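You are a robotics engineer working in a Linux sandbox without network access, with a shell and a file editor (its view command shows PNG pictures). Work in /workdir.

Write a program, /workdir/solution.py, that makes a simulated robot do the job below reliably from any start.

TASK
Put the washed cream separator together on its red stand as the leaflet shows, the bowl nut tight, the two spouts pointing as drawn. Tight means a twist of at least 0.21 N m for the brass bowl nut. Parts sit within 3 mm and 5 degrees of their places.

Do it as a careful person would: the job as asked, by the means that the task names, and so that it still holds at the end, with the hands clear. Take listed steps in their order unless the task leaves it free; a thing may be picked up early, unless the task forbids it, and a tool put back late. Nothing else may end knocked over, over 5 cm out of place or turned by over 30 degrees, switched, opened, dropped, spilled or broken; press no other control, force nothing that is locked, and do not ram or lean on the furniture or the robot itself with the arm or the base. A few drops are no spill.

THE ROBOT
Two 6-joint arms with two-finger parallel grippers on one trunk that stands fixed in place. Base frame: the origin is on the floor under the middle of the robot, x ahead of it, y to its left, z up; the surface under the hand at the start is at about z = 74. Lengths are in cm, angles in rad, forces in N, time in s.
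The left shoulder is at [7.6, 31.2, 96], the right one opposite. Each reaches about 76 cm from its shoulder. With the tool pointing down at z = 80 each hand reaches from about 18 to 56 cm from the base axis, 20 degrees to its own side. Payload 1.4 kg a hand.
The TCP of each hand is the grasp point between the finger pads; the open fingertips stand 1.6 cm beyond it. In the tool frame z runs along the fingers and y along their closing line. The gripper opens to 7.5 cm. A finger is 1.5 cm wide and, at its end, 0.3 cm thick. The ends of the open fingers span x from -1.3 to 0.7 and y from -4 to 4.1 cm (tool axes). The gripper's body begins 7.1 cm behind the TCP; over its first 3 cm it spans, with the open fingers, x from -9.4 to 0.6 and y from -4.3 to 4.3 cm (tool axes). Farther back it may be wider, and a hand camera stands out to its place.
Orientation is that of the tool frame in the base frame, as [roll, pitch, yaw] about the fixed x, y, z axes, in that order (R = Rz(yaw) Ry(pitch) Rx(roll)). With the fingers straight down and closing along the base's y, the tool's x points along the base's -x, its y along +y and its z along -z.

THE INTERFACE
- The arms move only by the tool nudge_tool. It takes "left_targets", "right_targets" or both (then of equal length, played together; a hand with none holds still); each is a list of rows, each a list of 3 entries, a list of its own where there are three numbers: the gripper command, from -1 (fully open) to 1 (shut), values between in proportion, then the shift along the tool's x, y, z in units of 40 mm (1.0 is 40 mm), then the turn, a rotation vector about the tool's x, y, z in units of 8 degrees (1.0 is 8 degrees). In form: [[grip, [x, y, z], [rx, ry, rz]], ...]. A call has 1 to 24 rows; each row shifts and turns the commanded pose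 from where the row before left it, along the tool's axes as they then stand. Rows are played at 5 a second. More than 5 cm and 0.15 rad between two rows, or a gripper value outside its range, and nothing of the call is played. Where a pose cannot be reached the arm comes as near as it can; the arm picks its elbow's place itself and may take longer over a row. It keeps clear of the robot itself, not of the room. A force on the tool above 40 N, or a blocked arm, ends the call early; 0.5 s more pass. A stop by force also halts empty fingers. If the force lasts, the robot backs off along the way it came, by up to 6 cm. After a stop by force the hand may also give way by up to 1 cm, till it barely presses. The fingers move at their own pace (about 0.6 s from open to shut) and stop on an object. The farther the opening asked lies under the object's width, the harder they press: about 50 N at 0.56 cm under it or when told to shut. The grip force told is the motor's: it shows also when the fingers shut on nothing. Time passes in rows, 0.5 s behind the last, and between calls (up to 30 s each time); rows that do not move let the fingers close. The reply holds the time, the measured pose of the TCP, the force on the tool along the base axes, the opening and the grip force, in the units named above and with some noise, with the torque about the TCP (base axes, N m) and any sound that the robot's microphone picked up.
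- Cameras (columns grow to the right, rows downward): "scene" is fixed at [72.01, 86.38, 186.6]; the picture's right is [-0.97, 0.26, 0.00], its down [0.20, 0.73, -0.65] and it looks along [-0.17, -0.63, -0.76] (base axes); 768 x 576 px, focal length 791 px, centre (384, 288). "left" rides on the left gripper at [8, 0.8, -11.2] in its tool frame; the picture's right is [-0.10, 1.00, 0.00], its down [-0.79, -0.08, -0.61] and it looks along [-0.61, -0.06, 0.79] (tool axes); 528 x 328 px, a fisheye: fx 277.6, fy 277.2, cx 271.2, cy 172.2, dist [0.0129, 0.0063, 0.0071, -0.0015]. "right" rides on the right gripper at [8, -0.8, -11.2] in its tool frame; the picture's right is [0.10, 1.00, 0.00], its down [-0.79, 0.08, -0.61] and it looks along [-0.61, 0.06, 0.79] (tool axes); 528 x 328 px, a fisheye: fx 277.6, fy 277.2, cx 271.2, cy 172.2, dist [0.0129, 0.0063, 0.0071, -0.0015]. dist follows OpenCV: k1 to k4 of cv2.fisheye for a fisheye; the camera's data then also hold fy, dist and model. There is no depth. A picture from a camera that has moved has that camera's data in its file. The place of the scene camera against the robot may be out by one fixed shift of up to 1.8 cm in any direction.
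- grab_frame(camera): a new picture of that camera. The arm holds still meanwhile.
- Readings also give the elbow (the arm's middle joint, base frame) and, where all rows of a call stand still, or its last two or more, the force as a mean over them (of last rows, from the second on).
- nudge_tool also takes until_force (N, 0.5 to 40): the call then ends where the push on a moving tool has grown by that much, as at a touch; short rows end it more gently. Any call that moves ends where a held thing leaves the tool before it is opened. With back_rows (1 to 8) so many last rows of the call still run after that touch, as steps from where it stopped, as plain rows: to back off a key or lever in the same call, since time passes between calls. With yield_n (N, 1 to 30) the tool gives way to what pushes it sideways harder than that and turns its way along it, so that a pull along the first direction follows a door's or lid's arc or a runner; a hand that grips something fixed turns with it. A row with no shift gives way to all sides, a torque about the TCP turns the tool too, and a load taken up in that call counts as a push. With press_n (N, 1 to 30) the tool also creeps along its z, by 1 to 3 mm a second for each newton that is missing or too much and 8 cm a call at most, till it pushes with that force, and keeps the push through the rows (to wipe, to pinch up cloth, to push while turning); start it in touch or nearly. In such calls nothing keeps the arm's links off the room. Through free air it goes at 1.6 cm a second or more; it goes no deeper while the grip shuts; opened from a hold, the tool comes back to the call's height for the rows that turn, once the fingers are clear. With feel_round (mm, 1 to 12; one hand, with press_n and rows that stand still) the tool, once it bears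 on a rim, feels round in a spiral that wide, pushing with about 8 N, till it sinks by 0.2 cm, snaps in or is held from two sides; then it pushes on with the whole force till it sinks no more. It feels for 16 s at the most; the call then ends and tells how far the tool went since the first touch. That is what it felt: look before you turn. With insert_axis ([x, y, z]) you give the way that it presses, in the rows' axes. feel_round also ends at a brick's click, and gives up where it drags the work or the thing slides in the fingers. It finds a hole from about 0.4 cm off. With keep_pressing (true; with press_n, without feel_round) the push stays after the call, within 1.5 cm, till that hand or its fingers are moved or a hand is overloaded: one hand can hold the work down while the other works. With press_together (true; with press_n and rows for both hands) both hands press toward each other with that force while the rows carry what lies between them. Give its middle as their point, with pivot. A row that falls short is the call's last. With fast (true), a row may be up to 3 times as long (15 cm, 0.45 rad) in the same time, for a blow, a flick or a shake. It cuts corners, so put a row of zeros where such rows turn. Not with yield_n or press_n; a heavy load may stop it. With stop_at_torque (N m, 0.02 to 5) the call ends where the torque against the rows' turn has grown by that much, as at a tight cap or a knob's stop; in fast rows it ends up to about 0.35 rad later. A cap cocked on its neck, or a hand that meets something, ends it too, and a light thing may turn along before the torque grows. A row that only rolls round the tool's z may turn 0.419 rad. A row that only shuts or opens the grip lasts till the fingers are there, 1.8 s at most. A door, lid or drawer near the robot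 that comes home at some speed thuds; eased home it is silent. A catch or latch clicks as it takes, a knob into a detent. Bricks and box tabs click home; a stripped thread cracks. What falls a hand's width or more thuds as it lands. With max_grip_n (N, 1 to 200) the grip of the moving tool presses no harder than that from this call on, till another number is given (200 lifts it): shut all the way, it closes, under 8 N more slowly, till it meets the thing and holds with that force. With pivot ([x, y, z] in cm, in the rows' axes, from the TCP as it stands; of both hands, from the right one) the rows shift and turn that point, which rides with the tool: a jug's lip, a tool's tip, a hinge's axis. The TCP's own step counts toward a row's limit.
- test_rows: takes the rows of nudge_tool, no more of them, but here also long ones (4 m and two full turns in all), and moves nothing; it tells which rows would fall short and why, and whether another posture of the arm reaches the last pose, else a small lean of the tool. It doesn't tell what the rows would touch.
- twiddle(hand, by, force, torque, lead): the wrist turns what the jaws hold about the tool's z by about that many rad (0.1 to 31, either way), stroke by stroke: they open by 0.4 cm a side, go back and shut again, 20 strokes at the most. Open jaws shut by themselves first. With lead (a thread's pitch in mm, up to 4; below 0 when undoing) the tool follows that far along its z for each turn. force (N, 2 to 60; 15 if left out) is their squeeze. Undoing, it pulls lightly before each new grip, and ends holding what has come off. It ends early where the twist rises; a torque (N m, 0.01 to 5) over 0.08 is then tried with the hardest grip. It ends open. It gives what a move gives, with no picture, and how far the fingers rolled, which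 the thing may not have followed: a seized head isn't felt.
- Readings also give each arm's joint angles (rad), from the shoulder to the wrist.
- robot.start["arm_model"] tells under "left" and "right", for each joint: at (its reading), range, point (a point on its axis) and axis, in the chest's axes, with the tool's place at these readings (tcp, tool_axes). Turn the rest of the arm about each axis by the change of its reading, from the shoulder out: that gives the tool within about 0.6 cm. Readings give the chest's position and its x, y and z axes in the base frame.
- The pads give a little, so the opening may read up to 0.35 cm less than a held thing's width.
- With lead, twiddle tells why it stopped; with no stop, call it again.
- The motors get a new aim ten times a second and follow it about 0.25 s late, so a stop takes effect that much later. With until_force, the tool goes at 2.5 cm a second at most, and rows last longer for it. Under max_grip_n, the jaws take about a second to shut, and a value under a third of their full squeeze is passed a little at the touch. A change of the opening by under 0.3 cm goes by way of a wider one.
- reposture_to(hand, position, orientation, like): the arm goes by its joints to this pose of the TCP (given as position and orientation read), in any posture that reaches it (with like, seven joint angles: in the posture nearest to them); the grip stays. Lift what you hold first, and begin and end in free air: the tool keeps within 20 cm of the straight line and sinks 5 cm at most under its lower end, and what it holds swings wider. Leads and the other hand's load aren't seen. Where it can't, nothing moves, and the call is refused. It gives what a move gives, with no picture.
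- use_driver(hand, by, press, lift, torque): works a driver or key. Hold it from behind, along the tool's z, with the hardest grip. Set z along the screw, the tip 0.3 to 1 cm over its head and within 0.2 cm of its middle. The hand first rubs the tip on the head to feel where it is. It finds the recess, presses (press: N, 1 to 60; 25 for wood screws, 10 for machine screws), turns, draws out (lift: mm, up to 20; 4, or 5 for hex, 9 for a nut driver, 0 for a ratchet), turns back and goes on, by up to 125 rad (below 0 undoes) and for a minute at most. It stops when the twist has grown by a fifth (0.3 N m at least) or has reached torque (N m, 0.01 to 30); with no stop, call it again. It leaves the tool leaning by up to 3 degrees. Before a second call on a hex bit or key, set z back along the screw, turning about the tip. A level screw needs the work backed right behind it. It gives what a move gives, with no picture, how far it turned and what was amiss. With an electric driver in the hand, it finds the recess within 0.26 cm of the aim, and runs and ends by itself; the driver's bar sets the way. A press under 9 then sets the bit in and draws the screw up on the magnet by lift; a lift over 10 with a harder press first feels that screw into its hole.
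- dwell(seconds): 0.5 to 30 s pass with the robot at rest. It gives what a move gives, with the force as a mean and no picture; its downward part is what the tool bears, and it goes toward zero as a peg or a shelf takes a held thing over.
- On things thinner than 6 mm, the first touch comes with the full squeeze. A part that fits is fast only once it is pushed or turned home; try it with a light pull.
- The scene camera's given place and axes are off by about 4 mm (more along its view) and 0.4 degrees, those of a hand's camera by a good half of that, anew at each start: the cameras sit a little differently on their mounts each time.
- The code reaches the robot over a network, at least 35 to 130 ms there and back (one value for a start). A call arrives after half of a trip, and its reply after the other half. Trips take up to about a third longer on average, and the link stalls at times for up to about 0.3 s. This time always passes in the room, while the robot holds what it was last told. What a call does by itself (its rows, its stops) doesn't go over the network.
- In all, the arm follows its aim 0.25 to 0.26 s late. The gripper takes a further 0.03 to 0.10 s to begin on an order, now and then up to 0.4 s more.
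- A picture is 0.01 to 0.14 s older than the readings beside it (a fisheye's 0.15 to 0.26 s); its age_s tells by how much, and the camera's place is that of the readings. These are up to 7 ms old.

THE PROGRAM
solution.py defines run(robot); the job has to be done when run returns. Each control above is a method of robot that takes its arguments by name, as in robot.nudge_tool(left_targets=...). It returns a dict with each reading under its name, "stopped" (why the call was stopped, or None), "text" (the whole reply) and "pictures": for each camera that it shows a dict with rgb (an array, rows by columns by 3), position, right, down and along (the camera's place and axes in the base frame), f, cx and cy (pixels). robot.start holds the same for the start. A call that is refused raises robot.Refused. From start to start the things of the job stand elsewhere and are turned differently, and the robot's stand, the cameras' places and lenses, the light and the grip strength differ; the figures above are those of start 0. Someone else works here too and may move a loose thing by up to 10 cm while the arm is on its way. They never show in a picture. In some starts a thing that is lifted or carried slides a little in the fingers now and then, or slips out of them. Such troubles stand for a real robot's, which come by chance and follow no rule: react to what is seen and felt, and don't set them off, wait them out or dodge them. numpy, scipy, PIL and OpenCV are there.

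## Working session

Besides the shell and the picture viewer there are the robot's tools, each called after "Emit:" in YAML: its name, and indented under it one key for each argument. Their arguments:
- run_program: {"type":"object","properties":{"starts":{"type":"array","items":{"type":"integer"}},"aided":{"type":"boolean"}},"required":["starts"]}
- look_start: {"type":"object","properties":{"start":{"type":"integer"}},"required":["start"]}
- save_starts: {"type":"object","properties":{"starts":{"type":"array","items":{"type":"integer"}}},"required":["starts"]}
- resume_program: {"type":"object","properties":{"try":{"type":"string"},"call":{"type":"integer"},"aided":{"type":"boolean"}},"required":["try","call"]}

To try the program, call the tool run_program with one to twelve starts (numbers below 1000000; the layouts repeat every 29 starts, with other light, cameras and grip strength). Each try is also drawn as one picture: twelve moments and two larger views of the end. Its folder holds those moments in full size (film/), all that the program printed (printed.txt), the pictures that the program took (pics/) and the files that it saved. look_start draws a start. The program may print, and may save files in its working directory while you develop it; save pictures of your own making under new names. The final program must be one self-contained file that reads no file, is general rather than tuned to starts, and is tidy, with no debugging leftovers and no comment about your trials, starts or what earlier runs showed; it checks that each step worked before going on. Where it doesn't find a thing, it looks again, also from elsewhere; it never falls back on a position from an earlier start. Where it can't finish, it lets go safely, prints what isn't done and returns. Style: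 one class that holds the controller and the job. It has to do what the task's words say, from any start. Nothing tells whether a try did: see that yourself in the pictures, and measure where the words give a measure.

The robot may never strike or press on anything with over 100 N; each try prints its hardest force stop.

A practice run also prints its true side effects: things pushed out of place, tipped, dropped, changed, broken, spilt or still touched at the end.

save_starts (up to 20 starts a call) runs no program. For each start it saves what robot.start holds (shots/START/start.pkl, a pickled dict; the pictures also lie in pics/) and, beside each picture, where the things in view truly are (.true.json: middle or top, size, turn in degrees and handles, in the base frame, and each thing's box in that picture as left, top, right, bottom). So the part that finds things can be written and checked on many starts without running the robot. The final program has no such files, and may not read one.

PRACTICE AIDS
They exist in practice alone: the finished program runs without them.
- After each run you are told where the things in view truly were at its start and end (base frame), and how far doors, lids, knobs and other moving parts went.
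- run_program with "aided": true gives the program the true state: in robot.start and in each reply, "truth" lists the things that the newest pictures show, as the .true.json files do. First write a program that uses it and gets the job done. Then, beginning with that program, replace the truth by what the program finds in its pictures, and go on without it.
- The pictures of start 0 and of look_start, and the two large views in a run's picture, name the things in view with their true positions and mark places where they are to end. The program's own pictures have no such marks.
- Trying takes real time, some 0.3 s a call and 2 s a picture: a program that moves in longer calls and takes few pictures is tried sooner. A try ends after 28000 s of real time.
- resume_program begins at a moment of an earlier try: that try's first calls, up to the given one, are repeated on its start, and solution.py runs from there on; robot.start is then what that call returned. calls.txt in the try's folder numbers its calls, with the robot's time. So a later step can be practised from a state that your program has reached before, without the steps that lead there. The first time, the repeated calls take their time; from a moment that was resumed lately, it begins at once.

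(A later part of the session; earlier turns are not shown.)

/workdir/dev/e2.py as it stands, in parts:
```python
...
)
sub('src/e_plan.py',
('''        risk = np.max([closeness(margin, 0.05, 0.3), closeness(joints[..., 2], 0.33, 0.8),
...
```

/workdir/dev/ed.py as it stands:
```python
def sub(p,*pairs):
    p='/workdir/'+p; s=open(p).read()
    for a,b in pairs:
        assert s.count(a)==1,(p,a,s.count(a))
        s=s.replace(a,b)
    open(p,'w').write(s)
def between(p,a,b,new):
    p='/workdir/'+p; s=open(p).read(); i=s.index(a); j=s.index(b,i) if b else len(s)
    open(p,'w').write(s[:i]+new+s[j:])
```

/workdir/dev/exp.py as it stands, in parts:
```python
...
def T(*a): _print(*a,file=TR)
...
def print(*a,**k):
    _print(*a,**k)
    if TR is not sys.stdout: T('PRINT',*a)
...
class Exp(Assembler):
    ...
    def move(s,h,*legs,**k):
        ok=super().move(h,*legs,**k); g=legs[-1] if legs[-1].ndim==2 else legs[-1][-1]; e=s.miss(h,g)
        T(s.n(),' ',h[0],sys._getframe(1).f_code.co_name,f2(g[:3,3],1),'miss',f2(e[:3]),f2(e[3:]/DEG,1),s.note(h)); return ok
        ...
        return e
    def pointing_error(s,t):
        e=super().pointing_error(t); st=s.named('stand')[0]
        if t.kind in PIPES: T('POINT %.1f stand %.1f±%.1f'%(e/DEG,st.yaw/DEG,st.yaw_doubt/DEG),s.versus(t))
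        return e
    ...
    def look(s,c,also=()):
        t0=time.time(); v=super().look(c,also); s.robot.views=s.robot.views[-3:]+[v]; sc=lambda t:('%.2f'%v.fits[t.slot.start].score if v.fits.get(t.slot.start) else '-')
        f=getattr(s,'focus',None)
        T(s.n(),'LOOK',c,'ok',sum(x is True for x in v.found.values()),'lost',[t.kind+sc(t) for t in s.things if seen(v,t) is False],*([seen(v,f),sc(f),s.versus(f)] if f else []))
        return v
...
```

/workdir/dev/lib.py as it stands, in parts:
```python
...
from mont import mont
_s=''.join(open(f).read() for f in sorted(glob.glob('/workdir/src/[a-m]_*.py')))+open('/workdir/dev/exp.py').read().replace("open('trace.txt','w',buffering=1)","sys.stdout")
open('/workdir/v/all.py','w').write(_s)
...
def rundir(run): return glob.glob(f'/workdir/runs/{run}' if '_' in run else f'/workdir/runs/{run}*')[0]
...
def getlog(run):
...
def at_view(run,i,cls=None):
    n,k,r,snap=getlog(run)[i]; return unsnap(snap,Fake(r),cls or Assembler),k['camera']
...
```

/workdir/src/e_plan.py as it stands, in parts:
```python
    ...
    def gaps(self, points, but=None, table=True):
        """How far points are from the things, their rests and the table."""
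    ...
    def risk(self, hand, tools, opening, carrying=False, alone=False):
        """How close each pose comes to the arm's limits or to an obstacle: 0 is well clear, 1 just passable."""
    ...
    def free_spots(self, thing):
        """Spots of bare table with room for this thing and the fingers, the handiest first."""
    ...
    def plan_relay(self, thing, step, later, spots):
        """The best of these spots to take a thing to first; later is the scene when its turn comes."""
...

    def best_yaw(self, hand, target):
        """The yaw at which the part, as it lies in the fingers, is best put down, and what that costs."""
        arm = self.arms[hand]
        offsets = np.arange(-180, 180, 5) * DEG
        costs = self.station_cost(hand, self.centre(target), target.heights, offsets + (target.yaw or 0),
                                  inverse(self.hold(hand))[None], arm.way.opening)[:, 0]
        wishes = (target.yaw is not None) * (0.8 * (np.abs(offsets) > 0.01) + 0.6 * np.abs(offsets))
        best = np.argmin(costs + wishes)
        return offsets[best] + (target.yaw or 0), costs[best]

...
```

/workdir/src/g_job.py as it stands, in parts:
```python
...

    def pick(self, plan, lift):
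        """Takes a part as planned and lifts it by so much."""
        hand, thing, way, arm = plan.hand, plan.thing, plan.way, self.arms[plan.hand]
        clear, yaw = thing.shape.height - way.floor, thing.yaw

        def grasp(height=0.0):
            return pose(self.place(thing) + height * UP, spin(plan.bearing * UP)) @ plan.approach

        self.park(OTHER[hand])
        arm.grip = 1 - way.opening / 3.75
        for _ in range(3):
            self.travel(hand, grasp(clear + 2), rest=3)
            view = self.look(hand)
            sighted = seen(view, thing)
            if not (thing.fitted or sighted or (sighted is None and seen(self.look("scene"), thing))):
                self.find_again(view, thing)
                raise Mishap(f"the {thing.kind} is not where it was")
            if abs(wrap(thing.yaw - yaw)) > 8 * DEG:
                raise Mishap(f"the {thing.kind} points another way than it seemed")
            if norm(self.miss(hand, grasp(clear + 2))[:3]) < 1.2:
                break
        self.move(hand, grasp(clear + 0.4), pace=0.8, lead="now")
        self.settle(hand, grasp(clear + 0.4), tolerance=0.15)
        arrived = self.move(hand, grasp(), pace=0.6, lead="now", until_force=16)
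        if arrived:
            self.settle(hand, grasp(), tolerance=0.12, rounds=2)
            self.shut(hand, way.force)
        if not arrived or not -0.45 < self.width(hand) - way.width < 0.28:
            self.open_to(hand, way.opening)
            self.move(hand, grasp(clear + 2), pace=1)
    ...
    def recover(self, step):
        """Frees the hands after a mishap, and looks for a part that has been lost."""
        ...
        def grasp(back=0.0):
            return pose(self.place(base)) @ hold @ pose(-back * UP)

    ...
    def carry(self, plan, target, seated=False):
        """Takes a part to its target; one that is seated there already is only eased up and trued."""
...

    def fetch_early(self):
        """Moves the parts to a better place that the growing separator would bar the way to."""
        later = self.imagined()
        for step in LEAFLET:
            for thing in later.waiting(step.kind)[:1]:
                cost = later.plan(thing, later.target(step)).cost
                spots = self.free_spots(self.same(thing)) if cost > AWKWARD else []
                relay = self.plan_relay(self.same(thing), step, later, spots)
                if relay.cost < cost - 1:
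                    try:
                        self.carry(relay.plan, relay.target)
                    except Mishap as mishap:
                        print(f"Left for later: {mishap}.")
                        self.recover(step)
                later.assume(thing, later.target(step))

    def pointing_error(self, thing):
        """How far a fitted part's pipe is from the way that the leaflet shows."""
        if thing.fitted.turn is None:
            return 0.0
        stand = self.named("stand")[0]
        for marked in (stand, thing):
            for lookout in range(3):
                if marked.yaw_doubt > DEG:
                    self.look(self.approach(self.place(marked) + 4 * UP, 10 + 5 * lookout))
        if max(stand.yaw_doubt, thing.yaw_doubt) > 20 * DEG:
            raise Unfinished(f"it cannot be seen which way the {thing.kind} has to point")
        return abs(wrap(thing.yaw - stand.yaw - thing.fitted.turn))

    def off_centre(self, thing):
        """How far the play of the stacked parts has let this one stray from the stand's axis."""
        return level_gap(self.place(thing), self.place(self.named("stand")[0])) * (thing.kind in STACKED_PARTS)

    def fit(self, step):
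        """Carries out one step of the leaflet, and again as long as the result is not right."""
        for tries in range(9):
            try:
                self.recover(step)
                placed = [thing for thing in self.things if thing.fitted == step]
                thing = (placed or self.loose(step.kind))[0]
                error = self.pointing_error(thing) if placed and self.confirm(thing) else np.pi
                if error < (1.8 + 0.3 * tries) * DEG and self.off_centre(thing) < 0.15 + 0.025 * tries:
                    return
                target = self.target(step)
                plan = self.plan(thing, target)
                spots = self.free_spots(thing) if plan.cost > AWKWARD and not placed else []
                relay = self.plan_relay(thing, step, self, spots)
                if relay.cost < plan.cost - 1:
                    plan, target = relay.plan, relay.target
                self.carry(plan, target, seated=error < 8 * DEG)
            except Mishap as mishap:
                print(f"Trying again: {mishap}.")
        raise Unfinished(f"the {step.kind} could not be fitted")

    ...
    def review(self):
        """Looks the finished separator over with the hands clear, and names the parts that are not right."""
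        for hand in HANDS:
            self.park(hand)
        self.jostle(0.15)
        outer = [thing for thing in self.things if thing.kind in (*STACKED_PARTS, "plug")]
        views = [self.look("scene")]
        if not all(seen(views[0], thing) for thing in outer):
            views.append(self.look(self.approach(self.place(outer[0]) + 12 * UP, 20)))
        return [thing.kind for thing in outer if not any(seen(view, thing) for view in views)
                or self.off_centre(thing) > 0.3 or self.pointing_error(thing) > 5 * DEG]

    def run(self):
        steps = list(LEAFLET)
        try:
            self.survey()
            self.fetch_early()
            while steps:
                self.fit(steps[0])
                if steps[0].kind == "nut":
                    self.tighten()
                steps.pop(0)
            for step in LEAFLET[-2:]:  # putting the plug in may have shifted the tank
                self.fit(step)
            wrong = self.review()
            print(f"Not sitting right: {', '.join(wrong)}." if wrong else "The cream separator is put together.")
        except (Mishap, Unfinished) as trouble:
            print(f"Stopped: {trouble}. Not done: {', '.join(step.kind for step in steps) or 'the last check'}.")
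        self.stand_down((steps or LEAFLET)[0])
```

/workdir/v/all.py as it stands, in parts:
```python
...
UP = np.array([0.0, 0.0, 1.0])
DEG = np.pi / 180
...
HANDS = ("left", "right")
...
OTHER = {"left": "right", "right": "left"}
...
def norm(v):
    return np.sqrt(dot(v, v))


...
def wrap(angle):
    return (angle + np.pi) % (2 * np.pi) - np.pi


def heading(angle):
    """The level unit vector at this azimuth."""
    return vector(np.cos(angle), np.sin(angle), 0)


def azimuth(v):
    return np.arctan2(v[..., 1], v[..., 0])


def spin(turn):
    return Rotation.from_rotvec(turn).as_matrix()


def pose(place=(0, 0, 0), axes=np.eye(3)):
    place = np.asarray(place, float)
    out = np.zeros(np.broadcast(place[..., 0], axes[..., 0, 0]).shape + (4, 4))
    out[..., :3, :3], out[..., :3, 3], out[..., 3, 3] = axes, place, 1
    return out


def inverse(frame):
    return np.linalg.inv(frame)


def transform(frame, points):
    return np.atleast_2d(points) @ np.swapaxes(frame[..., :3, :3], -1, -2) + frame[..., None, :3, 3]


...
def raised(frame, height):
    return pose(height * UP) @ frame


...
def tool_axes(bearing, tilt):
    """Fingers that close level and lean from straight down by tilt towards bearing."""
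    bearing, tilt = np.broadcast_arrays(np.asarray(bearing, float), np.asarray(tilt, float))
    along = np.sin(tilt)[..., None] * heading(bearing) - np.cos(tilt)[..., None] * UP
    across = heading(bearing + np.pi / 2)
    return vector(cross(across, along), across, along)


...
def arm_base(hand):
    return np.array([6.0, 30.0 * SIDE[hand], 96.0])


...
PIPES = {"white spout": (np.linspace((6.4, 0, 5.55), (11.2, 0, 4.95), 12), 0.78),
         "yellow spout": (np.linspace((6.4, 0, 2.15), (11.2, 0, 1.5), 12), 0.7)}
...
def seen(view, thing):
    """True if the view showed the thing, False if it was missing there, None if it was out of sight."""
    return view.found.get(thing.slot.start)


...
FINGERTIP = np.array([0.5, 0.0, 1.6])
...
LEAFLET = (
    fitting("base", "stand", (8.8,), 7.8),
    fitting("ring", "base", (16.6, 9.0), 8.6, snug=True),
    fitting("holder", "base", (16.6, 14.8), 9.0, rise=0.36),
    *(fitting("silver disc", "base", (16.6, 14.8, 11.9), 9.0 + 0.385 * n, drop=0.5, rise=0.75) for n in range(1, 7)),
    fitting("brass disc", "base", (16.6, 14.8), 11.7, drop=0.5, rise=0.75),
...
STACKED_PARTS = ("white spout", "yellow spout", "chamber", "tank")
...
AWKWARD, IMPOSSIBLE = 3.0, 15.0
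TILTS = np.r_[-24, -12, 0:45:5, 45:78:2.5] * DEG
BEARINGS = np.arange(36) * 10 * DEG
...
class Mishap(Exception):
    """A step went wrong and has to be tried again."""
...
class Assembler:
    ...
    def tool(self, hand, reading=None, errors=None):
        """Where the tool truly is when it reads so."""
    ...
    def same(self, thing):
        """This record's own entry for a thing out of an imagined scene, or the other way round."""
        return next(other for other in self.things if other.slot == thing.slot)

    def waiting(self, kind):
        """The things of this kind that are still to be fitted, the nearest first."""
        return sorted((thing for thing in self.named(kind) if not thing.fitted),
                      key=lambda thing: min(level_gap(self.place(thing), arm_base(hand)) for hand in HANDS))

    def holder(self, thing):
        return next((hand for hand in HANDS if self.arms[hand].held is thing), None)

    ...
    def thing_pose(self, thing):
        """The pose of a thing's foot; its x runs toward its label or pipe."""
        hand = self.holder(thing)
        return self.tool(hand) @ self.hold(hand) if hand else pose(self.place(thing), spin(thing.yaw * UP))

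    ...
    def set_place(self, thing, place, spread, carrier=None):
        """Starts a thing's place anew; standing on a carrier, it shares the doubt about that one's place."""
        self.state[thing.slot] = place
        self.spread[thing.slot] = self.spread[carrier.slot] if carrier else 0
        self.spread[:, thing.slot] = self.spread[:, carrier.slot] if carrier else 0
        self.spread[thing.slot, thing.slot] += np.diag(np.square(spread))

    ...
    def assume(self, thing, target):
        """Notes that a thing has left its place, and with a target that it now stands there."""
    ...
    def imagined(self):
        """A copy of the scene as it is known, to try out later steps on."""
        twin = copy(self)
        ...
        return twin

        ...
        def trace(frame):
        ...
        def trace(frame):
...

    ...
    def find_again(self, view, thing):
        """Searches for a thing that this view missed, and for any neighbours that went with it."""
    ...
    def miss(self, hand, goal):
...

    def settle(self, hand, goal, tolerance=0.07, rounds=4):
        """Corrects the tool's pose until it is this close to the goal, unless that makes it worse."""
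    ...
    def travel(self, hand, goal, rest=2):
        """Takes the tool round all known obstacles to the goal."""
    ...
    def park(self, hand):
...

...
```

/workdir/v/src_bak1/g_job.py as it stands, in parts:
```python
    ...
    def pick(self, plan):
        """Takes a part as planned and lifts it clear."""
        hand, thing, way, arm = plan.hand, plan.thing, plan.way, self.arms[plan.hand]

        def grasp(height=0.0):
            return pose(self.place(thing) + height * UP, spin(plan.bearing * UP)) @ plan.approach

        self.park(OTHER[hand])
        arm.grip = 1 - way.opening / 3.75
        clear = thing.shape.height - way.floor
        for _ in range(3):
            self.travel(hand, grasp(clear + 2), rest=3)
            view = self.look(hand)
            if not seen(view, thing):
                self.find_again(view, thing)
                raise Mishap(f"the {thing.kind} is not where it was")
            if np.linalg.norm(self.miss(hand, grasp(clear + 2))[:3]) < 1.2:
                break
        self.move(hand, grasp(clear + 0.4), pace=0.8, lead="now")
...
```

```bash
cd /workdir/dev; python - <<'E'
from ed import *
sub('src/e_plan.py',
('''    def best_yaw(self, hand, target):''','''    def plan_drag(self, thing):
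        """The best way to set the shut fingertips on a low part's top and draw it toward an arm."""
        place, best = self.place(thing), Record(risk=np.inf, thing=thing)
        axes = tool_axes(BEARINGS[:, None, None], TILTS[-13:-3, None]) @ spin(np.outer((-30, 0, 30), UP) * DEG)
        for hand in HANDS:
            pull = 4.5 * heading(azimuth(arm_base(hand) - place))
            tools = pose((thing.shape.height + 0.4) * UP + 0.1 * pull, axes.reshape(-1, 3, 3)) @ pose(-FINGERTIP)
            risks = self.risk(hand, pose(place + [0 * UP, 3 * UP, pull])[:, None] @ tools, 0, alone=True).max(0)
            if risks.min() < best.risk and self.gaps(place + pull + UP, thing, table=False) > thing.shape.radius:
                best = Record(risk=risks.min(), thing=thing, hand=hand, tool=tools[risks.argmin()], pull=pull)
        return best

    def best_yaw(self, hand, target):'''))
sub('src/g_job.py',
('''    def pick(self, plan, lift):''','''    def hover(self, hand, thing, tool, opening):
        """Brings the tool to this pose counted from a part's place, and sees that the part is still there."""
        self.park(OTHER[hand])
        self.arms[hand].grip = 1 - opening / 3.75
        yaw = thing.yaw
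        for _ in range(3):
            self.travel(hand, pose(self.place(thing)) @ tool, rest=3)
            view = self.look(hand)
            sighted = seen(view, thing)
            if not (thing.fitted or sighted or (sighted is None and seen(self.look("scene"), thing))):
                self.find_again(view, thing)
                raise Mishap(f"the {thing.kind} is not where it was")
            if abs(wrap(thing.yaw - yaw)) > 8 * DEG:
                raise Mishap(f"the {thing.kind} points another way than it seemed")
            if norm(self.miss(hand, pose(self.place(thing)) @ tool)[:3]) < 1.2:
                return

    def drag(self, plan):
        """Draws a part that is too far off for a grip nearer over the table."""
        hand, thing = plan.hand, plan.thing
        self.hover(hand, thing, raised(plan.tool, 2.5), 0)
        over = pose(self.place(thing)) @ plan.tool
        self.settle(hand, raised(over, 1), tolerance=0.2)
        self.move(hand, raised(over, -1.2), pace=0.4, lead="now", until_force=18)
        self.move(hand, pose(plan.pull) @ raised(over, -1.2), pace=0.4, lead="same")
        self.move(hand, pose(plan.pull) @ raised(over, 3), pace=0.8, rest=3)
        self.set_place(thing, self.place(thing) + 0.8 * plan.pull, (1.2, 1.2, 0.03))
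        view = self.look(hand)
        if not seen(view, thing):
            self.find_again(view, thing)

    def pick(self, plan, lift):'''),
("        clear, yaw = thing.shape.height - way.floor, thing.yaw\n","        clear = thing.shape.height - way.floor\n"))
between('src/g_job.py','''        self.park(OTHER[hand])
        arm.grip = 1 - way.opening / 3.75''','        self.move(hand, grasp(clear + 0.4), pace=0.8','''        self.hover(hand, thing, pose(-self.place(thing)) @ grasp(clear + 2), way.opening)
''')
between('src/g_job.py','    def fetch_early(self):','    def pointing_error','''    def bring_nearer(self, thing, step, later):
        """Moves a part that will be awkward to fetch in the later scene to a better place; True if it did so."""
        cost = later.plan(later.same(thing), later.target(step)).cost
        if cost < AWKWARD:
            return False
        relay = self.plan_relay(thing, step, later, self.free_spots(thing))
        drag = self.plan_drag(thing)
        if min(cost, relay.cost) > 7 and drag.risk < 1.2 and thing.shape.height < 2.5 and not thing.resting:
            self.drag(drag)
        elif relay.cost < cost - 1:
            self.carry(relay.plan, relay.target)
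        else:
            return False
        return True

    def fetch_early(self, step):
        """Moves a step's part to a better place while the growing separator does not yet bar the way to it."""
        for _ in range(4):
            try:
                self.recover(step)
                later = self.imagined()
                for earlier in LEAFLET[:LEAFLET.index(step)]:
                    for thing in later.waiting(earlier.kind)[:1]:
                        later.assume(thing, later.target(earlier))
                if not any(self.bring_nearer(self.same(thing), step, later) for thing in later.waiting(step.kind)[:1]):
                    return
            except Mishap as mishap:
                print(f"Trying again: {mishap}.")
        self.recover(step)

''')
sub('src/g_job.py',
("""                target = self.target(step)
                plan = self.plan(thing, target)
                spots = self.free_spots(thing) if plan.cost > AWKWARD and not placed else []
                relay = self.plan_relay(thing, step, self, spots)
                if relay.cost < plan.cost - 1:
                    plan, target = relay.plan, relay.target
                self.carry(plan, target, seated=error < 8 * DEG)
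""","""                if placed or not self.bring_nearer(thing, step, self):
                    self.carry(self.plan(thing, self.target(step)), self.target(step), seated=error < 8 * DEG)
"""),
("            self.fetch_early()\n","            for step in LEAFLET[1:]:\n                self.fetch_early(step)\n"))
between('src/g_job.py','        outer = [thing for thing in self.things if thing.kind in (*STACKED_PARTS, "plug")]','    def run(self):','''        view = self.look("scene")
        return [thing.kind for thing in self.things if thing.kind in (*STACKED_PARTS, "plug")
                and (seen(view, thing) is False or self.off_centre(thing) > 0.3 or self.pointing_error(thing) > 5 * DEG)]

''')
sub('dev/exp.py',("    def pointing_error(s,t):","    def drag(s,p): s.focus=p.thing; T('DRAG',p.hand,'risk %.2f tilt %.0f'%(p.risk,np.arccos(-p.tool[2,2])/DEG)); super().drag(p)\n    def pointing_error(s,t):"))
E
cat > y1.py <<'E'
from lib import *
from multiprocessing import Pool
class Y(Assembler):
    def sight_mark(s,view,t):
        if t.kind not in PIPES: return super().sight_mark(view,t)
        x=[x for x in s.robot.truth if x[0]==t.kind]; t.yaw_doubt=max(t.yaw_doubt,8*DEG)
        ok=super().sight_mark(view,t)
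        if ok and x:
            F=s.thing_pose(t); eye=transform(inverse(F),view.pose[:3,3])[0]
            s.out.append((t.kind,view.camera,'held' if s.holder(t) else 'fit' if t.fitted else 'loose',wrap(azimuth(F[:3,0])-x[0][2])/DEG,eye,t.yaw_doubt/DEG))
        return ok
def one(s):
    run=f'028_start{s}'; L=getlog(run); out=[]
    lines=open(rundir(run)+'/trace.txt').read().split('\n'); ck={int(l.split()[1]):int(l.split()[2]) for l in lines if l.startswith('CK')}
    for i,(n,k,r,snap) in enumerate(L):
        if n=='grab_frame' and snap and (i<25 or ck[11]<i<ck[15]):
            A,c=at_view(run,i,Y); A.out=[]; A.look(c); out+=[(s,i)+o for o in A.out]
    return out
if __name__=='__main__':
    with Pool(2) as p: R=sum(p.map(one,(0,3,6,12,16,21,28,2,4,7)),[])
    pickle.dump(R,open('../v/yaws.pkl','wb'))
    for kind in PIPES:
        for cam in ('scene','hand'):
            for st in ('loose','held','fit'):
                r=[x for x in R if x[2]==kind and (x[3]=='scene')==(cam=='scene') and x[4]==st]
                if len(r)<4: continue
                e=np.array([x[5] for x in r]); eye=np.array([x[6] for x in r])-(9,0,PIPES[kind][0][6,2]); sl=eye[:,1]/eye[:,2]; k=np.abs(e)<8
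                c=np.polyfit(sl[k],e[k],1); print(kind,cam,st,len(r),'out',(~k).sum(),'mean %.2f sd %.2f slope %.2f icpt %.2f res %.2f  sl range %.1f %.1f'%(e[k].mean(),e[k].std(),*c,(e-np.polyval(c,sl))[k].std(),sl.min(),sl.max()))
E
time python y1.py
```

```text
white spout scene loose 7 out 0 mean -0.02 sd 0.49 slope -0.88 icpt -0.44 res 0.25  sl range -1.5 -0.1
white spout scene held 60 out 1 mean -0.08 sd 0.48 slope -0.48 icpt 0.00 res 0.42  sl range -1.6 1.3
white spout scene fit 116 out 0 mean -0.33 sd 0.35 slope -0.01 icpt -0.32 res 0.35  sl range -0.6 0.5
white spout hand loose 9 out 4 mean -0.44 sd 0.58 slope -0.32 icpt -0.17 res 0.47  sl range -169.0 2.0
white spout hand held 12 out 0 mean -0.40 sd 0.81 slope -0.32 icpt 0.01 res 0.45  sl range -5.5 2.7
white spout hand fit 62 out 2 mean -0.77 sd 0.61 slope 0.02 icpt -0.79 res 0.61  sl range -2.0 13.9
yellow spout scene loose 88 out 0 mean -0.30 sd 0.56 slope 0.69 icpt -0.16 res 0.37  sl range -1.4 0.7
yellow spout scene held 46 out 0 mean -0.38 sd 0.49 slope 0.49 icpt -0.22 res 0.43  sl range -1.4 0.7
yellow spout scene fit 22 out 0 mean -0.33 sd 0.33 slope 0.15 icpt -0.27 res 0.33  sl range -0.8 0.5
yellow spout hand loose 65 out 1 mean -0.60 sd 1.71 slope 0.76 icpt -0.03 res 1.17  sl range -4.0 1.8
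yellow spout hand held 38 out 0 mean -2.06 sd 2.10 slope 0.98 icpt -0.89 res 1.32  sl range -3.7 1.5
yellow spout hand fit 46 out 0 mean -1.93 sd 1.11 slope 0.96 icpt -0.54 res 0.82  sl range -3.7 1.4
real	4m36.572s
user	8m16.359s
sys	0m16.384s
```

```bash
cd /workdir; ls; ls dev src; wc -l src/*; cat dev/mk.py; cat dev/k5.py; cat dev/k6.py; cat dev/exp.py
```

```text
dev
leaf.py
pics
runs
shots
solution.py
src
start0
tab.py
v
dev:
V1.pkl
V2.pkl
V3.pkl
V4.pkl
a1.py
a2.py
a3.py
bench.py
bundle.py
bundle2.py
cal.py
cal2.py
dv.py
e1.py
e2.py
e3.py
e4.py
ed.py
exp.py
g1.py
g2.py
g3.py
g4.py
g5.py
g6.py
j1.py
j2.py
j3.py
j4.py
j5.py
k1.py
k2.py
k3.py
k4.py
k5.py
k6.py
kin.py
lab1.py
lib.py
lint.py
mk.py
models0.py
mont.py
nut.py
ov.py
ovc.py
p0.py
p1.py
p2.py
p3.py
p4.py
p5.py
p6.py
prof.py
prof2.py
q.py
r1.py
r2.py
r3.py
r4.py
rg.py
s1.py
s10.py
s2.py
s3.py
s4.py
s5.py
s6.py
s7.py
s8.py
s9.py
t1.py
t2.py
t3.py
t4.py
t5.py
t6.py
t7.py
t8.py
t9.py
tm.py
tr.py
u1.pkl
u1.py
u2.pkl
u2.py
u3.py
u4.py
u5.py
u6.py
u7.py
u8.py
u9.py
vis.py
w1.py
w2.py
w3.py
w4.py
w5.py
w6.py
w7.py
w8.py
w9.py
x1.py
x2.py
xbase.py
y1.py

src:
a_geom.py
b_vision.py
c_filter.py
d_find.py
e_plan.py
f_motion.py
g_job.py
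   259 src/a_geom.py
   375 src/b_vision.py
   487 src/c_filter.py
   128 src/d_find.py
   245 src/e_plan.py
   104 src/f_motion.py
   479 src/g_job.py
  2077 total
import sys,glob,base64
s=''.join(open(f).read() for f in sorted(glob.glob('/workdir/src/[a-m]_*.py')))+open('/workdir/dev/exp.py').read()+open(sys.argv[1]).read()
if len(sys.argv)>2:
    f=glob.glob(sys.argv[2])[0]; n=int(f[:-4].split('_')[-1]); print(f,'call',n); s+=f"\nCK={base64.b64encode(open(f,'rb').read())!r}\nCKN={n}\n"
else: s+="\nCK=None\n"
open('/workdir/solution.py','w').write(s); compile(s,'s','exec')
def job(A):
    A.run(); A.focus=None; A.look('scene'); st=A.place(A.named('stand')[0])
    for t in A.things: T('END',A.versus(t),f2(A.place(t)-st))
def job(A):
    import re
    A.park('left'); out=[]; h='right'; cur=A.arms[h].aim
    for x,y,tilt,ask in product((14,17,20,23,26),(-52,-44,-36,-30,-22,-12,0),(-25,0,20),(0,-45,45,80)):
        p=np.array([x,y,99.]); F=pose(p,tool_axes(azimuth(p-arm_base(h))+ask*DEG,tilt*DEG))
        if level_gap(p,arm_base(h))<11: continue
        poses=[cur,F]+[raised(F,-k) for k in range(1,24)]
        rows=[]
        for a,b in zip(poses,poses[1:]):
            r=step_between(np.eye(4),inverse(a)@b); rows.append([-1,(r[:3]/4).tolist(),(r[3:]/(8*DEG)).tolist()])
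        try: t=A.robot.r.test_rows(right_targets=rows)['text']
        except A.robot.Refused as e: t='REF '+str(e)
        out.append((x,y,tilt,ask,F,t))
    pickle.dump(out,open('probe.pkl','wb')); print(len(out)); print(out[100][5][:600])

import pickle, time, base64, os, sys, traceback, resource
CAP=2700
np.set_printoptions(suppress=True,linewidth=220,precision=2)
NAMES={'bowl base':'base','black sealing ring':'ring','disc holder':'holder','bowl hood':'hood','white milk spout':'white spout','yellow cream spout':'yellow spout','blue float chamber':'chamber','orange float':'float','milk tank':'tank','brass bowl nut':'nut','black tank stopper':'plug'}
def truth_list(T):
    out=[]
    for t in (T['things'] if isinstance(T,dict) else T):
        if 'foot_top_z' not in t or 'yaw' not in t or 'centre' not in t: continue
        p=np.array(t['centre'][:2]+t['foot_top_z'][:1]); a=np.radians(t['yaw'])
        if 'spout' in t['name']: p-=2.85*heading(a)
        out.append((NAMES.get(t['name'],t['name']),p,a,t))
    return out
TR=open('trace.txt','w',buffering=1)
def T(*a): _print(*a,file=TR)
import builtins; _print=builtins.print
def print(*a,**k):
    _print(*a,**k)
    if TR is not sys.stdout: T('PRINT',*a)
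def f2(v,n=2): return '('+' '.join(f'{x:.{n}f}' for x in np.ravel(v))+')'
class Rec:
    def __init__(s,r): s.r=r; s.start=r.start; s.count=0; s.f=open('log.pkl','wb'); pickle.dump(('start',{},r.start,None),s.f); s.Refused=r.Refused; s.A=None; s.n0=0; s.truth=[]; s.views=[]
    def __getattr__(s,n):
        def f(**k):
            snap=s.A.snap() if n=='grab_frame' and s.A else None
            r=getattr(s.r,n)(**k); pickle.dump((n,k,r,snap),s.f); s.f.flush(); s.count+=1
            if r.get('time_s',0)>CAP: raise SystemError('time cap')
            if n=='grab_frame': s.truth=truth_list(r.get('truth',[]))
            return r
        return f
def _slim(o):
    return Record(**{k:v for k,v in vars(o).items() if k!='shape'})
class P_(pickle.Pickler):
    def persistent_id(s,o):
        if isinstance(o,Record) and hasattr(o,'gaps'):
            for k,v in SHAPES.items():
                if v is o: return ('S',k)
            for k,v in RESTS.items():
                if v is o: return ('R',k)
class U_(pickle.Unpickler):
    def persistent_load(s,i): return (SHAPES if i[0]=='S' else RESTS)[i[1]]
def unsnap(b,robot=None,cls=None):
    import io; cls=cls or Exp; A=cls.__new__(cls); A.__dict__.update(U_(io.BytesIO(b)).load()); A.robot=robot; return A
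class Exp(Assembler):
    def snap(s):
        import io; b=io.BytesIO(); P_(b).dump({k:v for k,v in s.__dict__.items() if k not in('robot','readings')}|{'readings':{k:v for k,v in s.readings.items() if k!='pictures'}}); return b.getvalue()
    def n(s): return s.robot.n0+s.robot.count
    def ckpt(s,tag): open(f'ck_{tag}_{s.n()}.pkl','wb').write(s.snap()); T('CK',tag,s.n())
    def true_of(s,t):
        p=s.thing_pose(t)[:3,3]; c=[x for x in s.robot.truth if x[0]==t.kind]
        return min(c,key=lambda x:np.linalg.norm(x[1]-p)) if c else None
    def versus(s,t):
        F=s.thing_pose(t); x=s.true_of(t); o=f'{t.kind}{f2(F[:3,3])}'
        if lean(F)>.001: o+=f' lean{lean(F)/DEG:.1f}'
        if t.kind in('stand',*PIPES): o+=f' yaw{azimuth(F[:3,0])/DEG:.1f}±{t.yaw_doubt/DEG:.1f}'
        if x: o+=f' TRUE{f2(x[1]-F[:3,3])} tilt{x[3]["tilt"]}'+(f' yaw{x[3]["yaw"]}' if t.kind in (*PIPES,'nut') else '')
        if t.kind=='nut': o+=''.join(f' base{f2(b[1],1)} t{b[3]["tilt"]} y{b[3]["yaw"]}' for b in s.robot.truth if b[0]=='base')
        return o
    def note(s,h): 
        r=s.readings; return f"F{f2(r[h+'_wrist_force'],0)} Tz{r[h+'_ft_torque'][2]}/{r[OTHER[h]+'_ft_torque'][2]} w{r[h+'_width']} g{r[h+'_grip_force']} "+' '.join(l[:150] for l in r['text'].split('\n') if not l.startswith(('left_','right_','chest','time','left j','right j','stops so','truth','left j','right j')))
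    def move(s,h,*legs,**k):
        ok=super().move(h,*legs,**k); g=legs[-1] if legs[-1].ndim==2 else legs[-1][-1]; e=s.miss(h,g)
        T(s.n(),' ',h[0],sys._getframe(1).f_code.co_name,f2(g[:3,3],1),'miss',f2(e[:3]),f2(e[3:]/DEG,1),s.note(h)); return ok
    def shut(s,h,f): super().shut(h,f); T(s.n(),' ',h[0],'shut',s.note(h))
    def open_to(s,h,w): super().open_to(h,w); T(s.n(),' ',h[0],'open',s.note(h))
    def route(s,h,a,b):
        t=time.time(); r=super().route(h,a,b); T('    route risk %.2f legs %d top %.0f %.1fs'%(r.risk,len(r.legs),max(l[:,2,3].max() for l in r.legs),time.time()-t)); return r
    def plan(s,t,target):
        t0=time.time(); p=super().plan(t,target)
        if p.cost<1e9 and not getattr(s,'quiet',0): T('PLAN',t.kind,p.hand,'cost %.2f tilt %.0f askew %.0f floor %.1f'%(p.cost,np.arccos(-p.grip[2,2])/DEG,wrap(p.bearing-azimuth(s.place(t)-arm_base(p.hand)))/DEG,p.way.floor),f2(p.approach[:3,3],1),'%.1fs'%(time.time()-t0))
        return p
    def plan_turning(s,b):
        t0=time.time(); p=super().plan_turning(b); az=lambda h:azimuth(s.place(b)-arm_base(h)); s.focus=s.named('nut')[0]
        T('TURNPLAN cost %.1f turner %s tilt %.0f from %.0f by %.0f | hold tilt %.0f askew %.0f back %.1f'%(p.cost,p.hand,np.arccos(-p.grip[2,2])/DEG,wrap(p.start-az(p.hand))/DEG,p.stroke/DEG,np.arccos(-p.hold[2,2])/DEG,wrap(bearing_of(p.hold)-az(OTHER[p.hand]))/DEG,np.hypot(*p.hold[:2,3])),'%.1fs'%(time.time()-t0)); return p
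    def pick(s,p,l): s.focus=p.thing; T('PICK',p.thing.kind,'lift %.2f'%l); super().pick(p,l)
    def misfit(s,t,h):
        s.focus=t; n=s.n(); m=super().misfit(t,h); o=s.place(t)-s.place(s.named('stand')[0])
        T('MISFIT',t.kind,m if m is None else '%.2f'%m,f2(o-t.fitted.seat*UP),'lean',f2([lean(v.fits[t.slot.start].pose)/DEG for v in s.robot.views[n-s.n():] if seen(v,t)],1),s.versus(t)); return m
    def lower(s,h,target,aside):
        r=super().lower(h,target,aside); T('LOWER',target.kind,r,aside); return r
    def off_centre(s,t):
        e=super().off_centre(t)
        if t.kind in STACKED_PARTS: T('OFF %.2f'%e,s.versus(t),'stand',f2(s.place(s.named('stand')[0])))
        return e
    def drag(s,p): s.focus=p.thing; T('DRAG',p.hand,'risk %.2f tilt %.0f'%(p.risk,np.arccos(-p.tool[2,2])/DEG)); super().drag(p)
    def pointing_error(s,t):
        e=super().pointing_error(t); st=s.named('stand')[0]
        if t.kind in PIPES: T('POINT %.1f stand %.1f±%.1f'%(e/DEG,st.yaw/DEG,st.yaw_doubt/DEG),s.versus(t))
        return e
    def fit(s,step): T('STEP',step.kind,'t %.0f'%s.readings['time_s']); super().fit(step); s.ckpt(str(LEAFLET.index(step)))
    def plan_relay(s,t,step,later,spots):
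        if not spots: return super().plan_relay(t,step,later,spots)
        t0=time.time(); s.quiet=True; later.quiet=True; r=super().plan_relay(t,step,later,spots); s.quiet=False; later.quiet=False
        T('RELAY',t.kind,len(spots),'cost %.1f'%r.cost,f2(r.target.spot,0) if r.cost<1e9 else '','%.0fs'%(time.time()-t0)); return r
    def look(s,c,also=()):
        t0=time.time(); v=super().look(c,also); s.robot.views=s.robot.views[-3:]+[v]; sc=lambda t:('%.2f'%v.fits[t.slot.start].score if v.fits.get(t.slot.start) else '-')
        f=getattr(s,'focus',None)
        T(s.n(),'LOOK',c,'ok',sum(x is True for x in v.found.values()),'lost',[t.kind+sc(t) for t in s.things if seen(v,t) is False],*([seen(v,f),sc(f),s.versus(f)] if f else []))
        return v
def run(robot):
    R=Rec(robot)
    if CK:
        A=unsnap(base64.b64decode(CK),R); R.n0=CKN; A.readings=robot.start
    else: A=Exp(R)
    R.A=A; t0=time.time()
    try: job(A)
    except Exception: e=traceback.format_exc(); T(e); print(e[-400:])
    finally: R.f.close(); print('calls',A.n(),'real %.0f'%(time.time()-t0),'cpu %.0f'%time.process_time(),'MB',resource.getrusage(0).ru_maxrss//1024)
```

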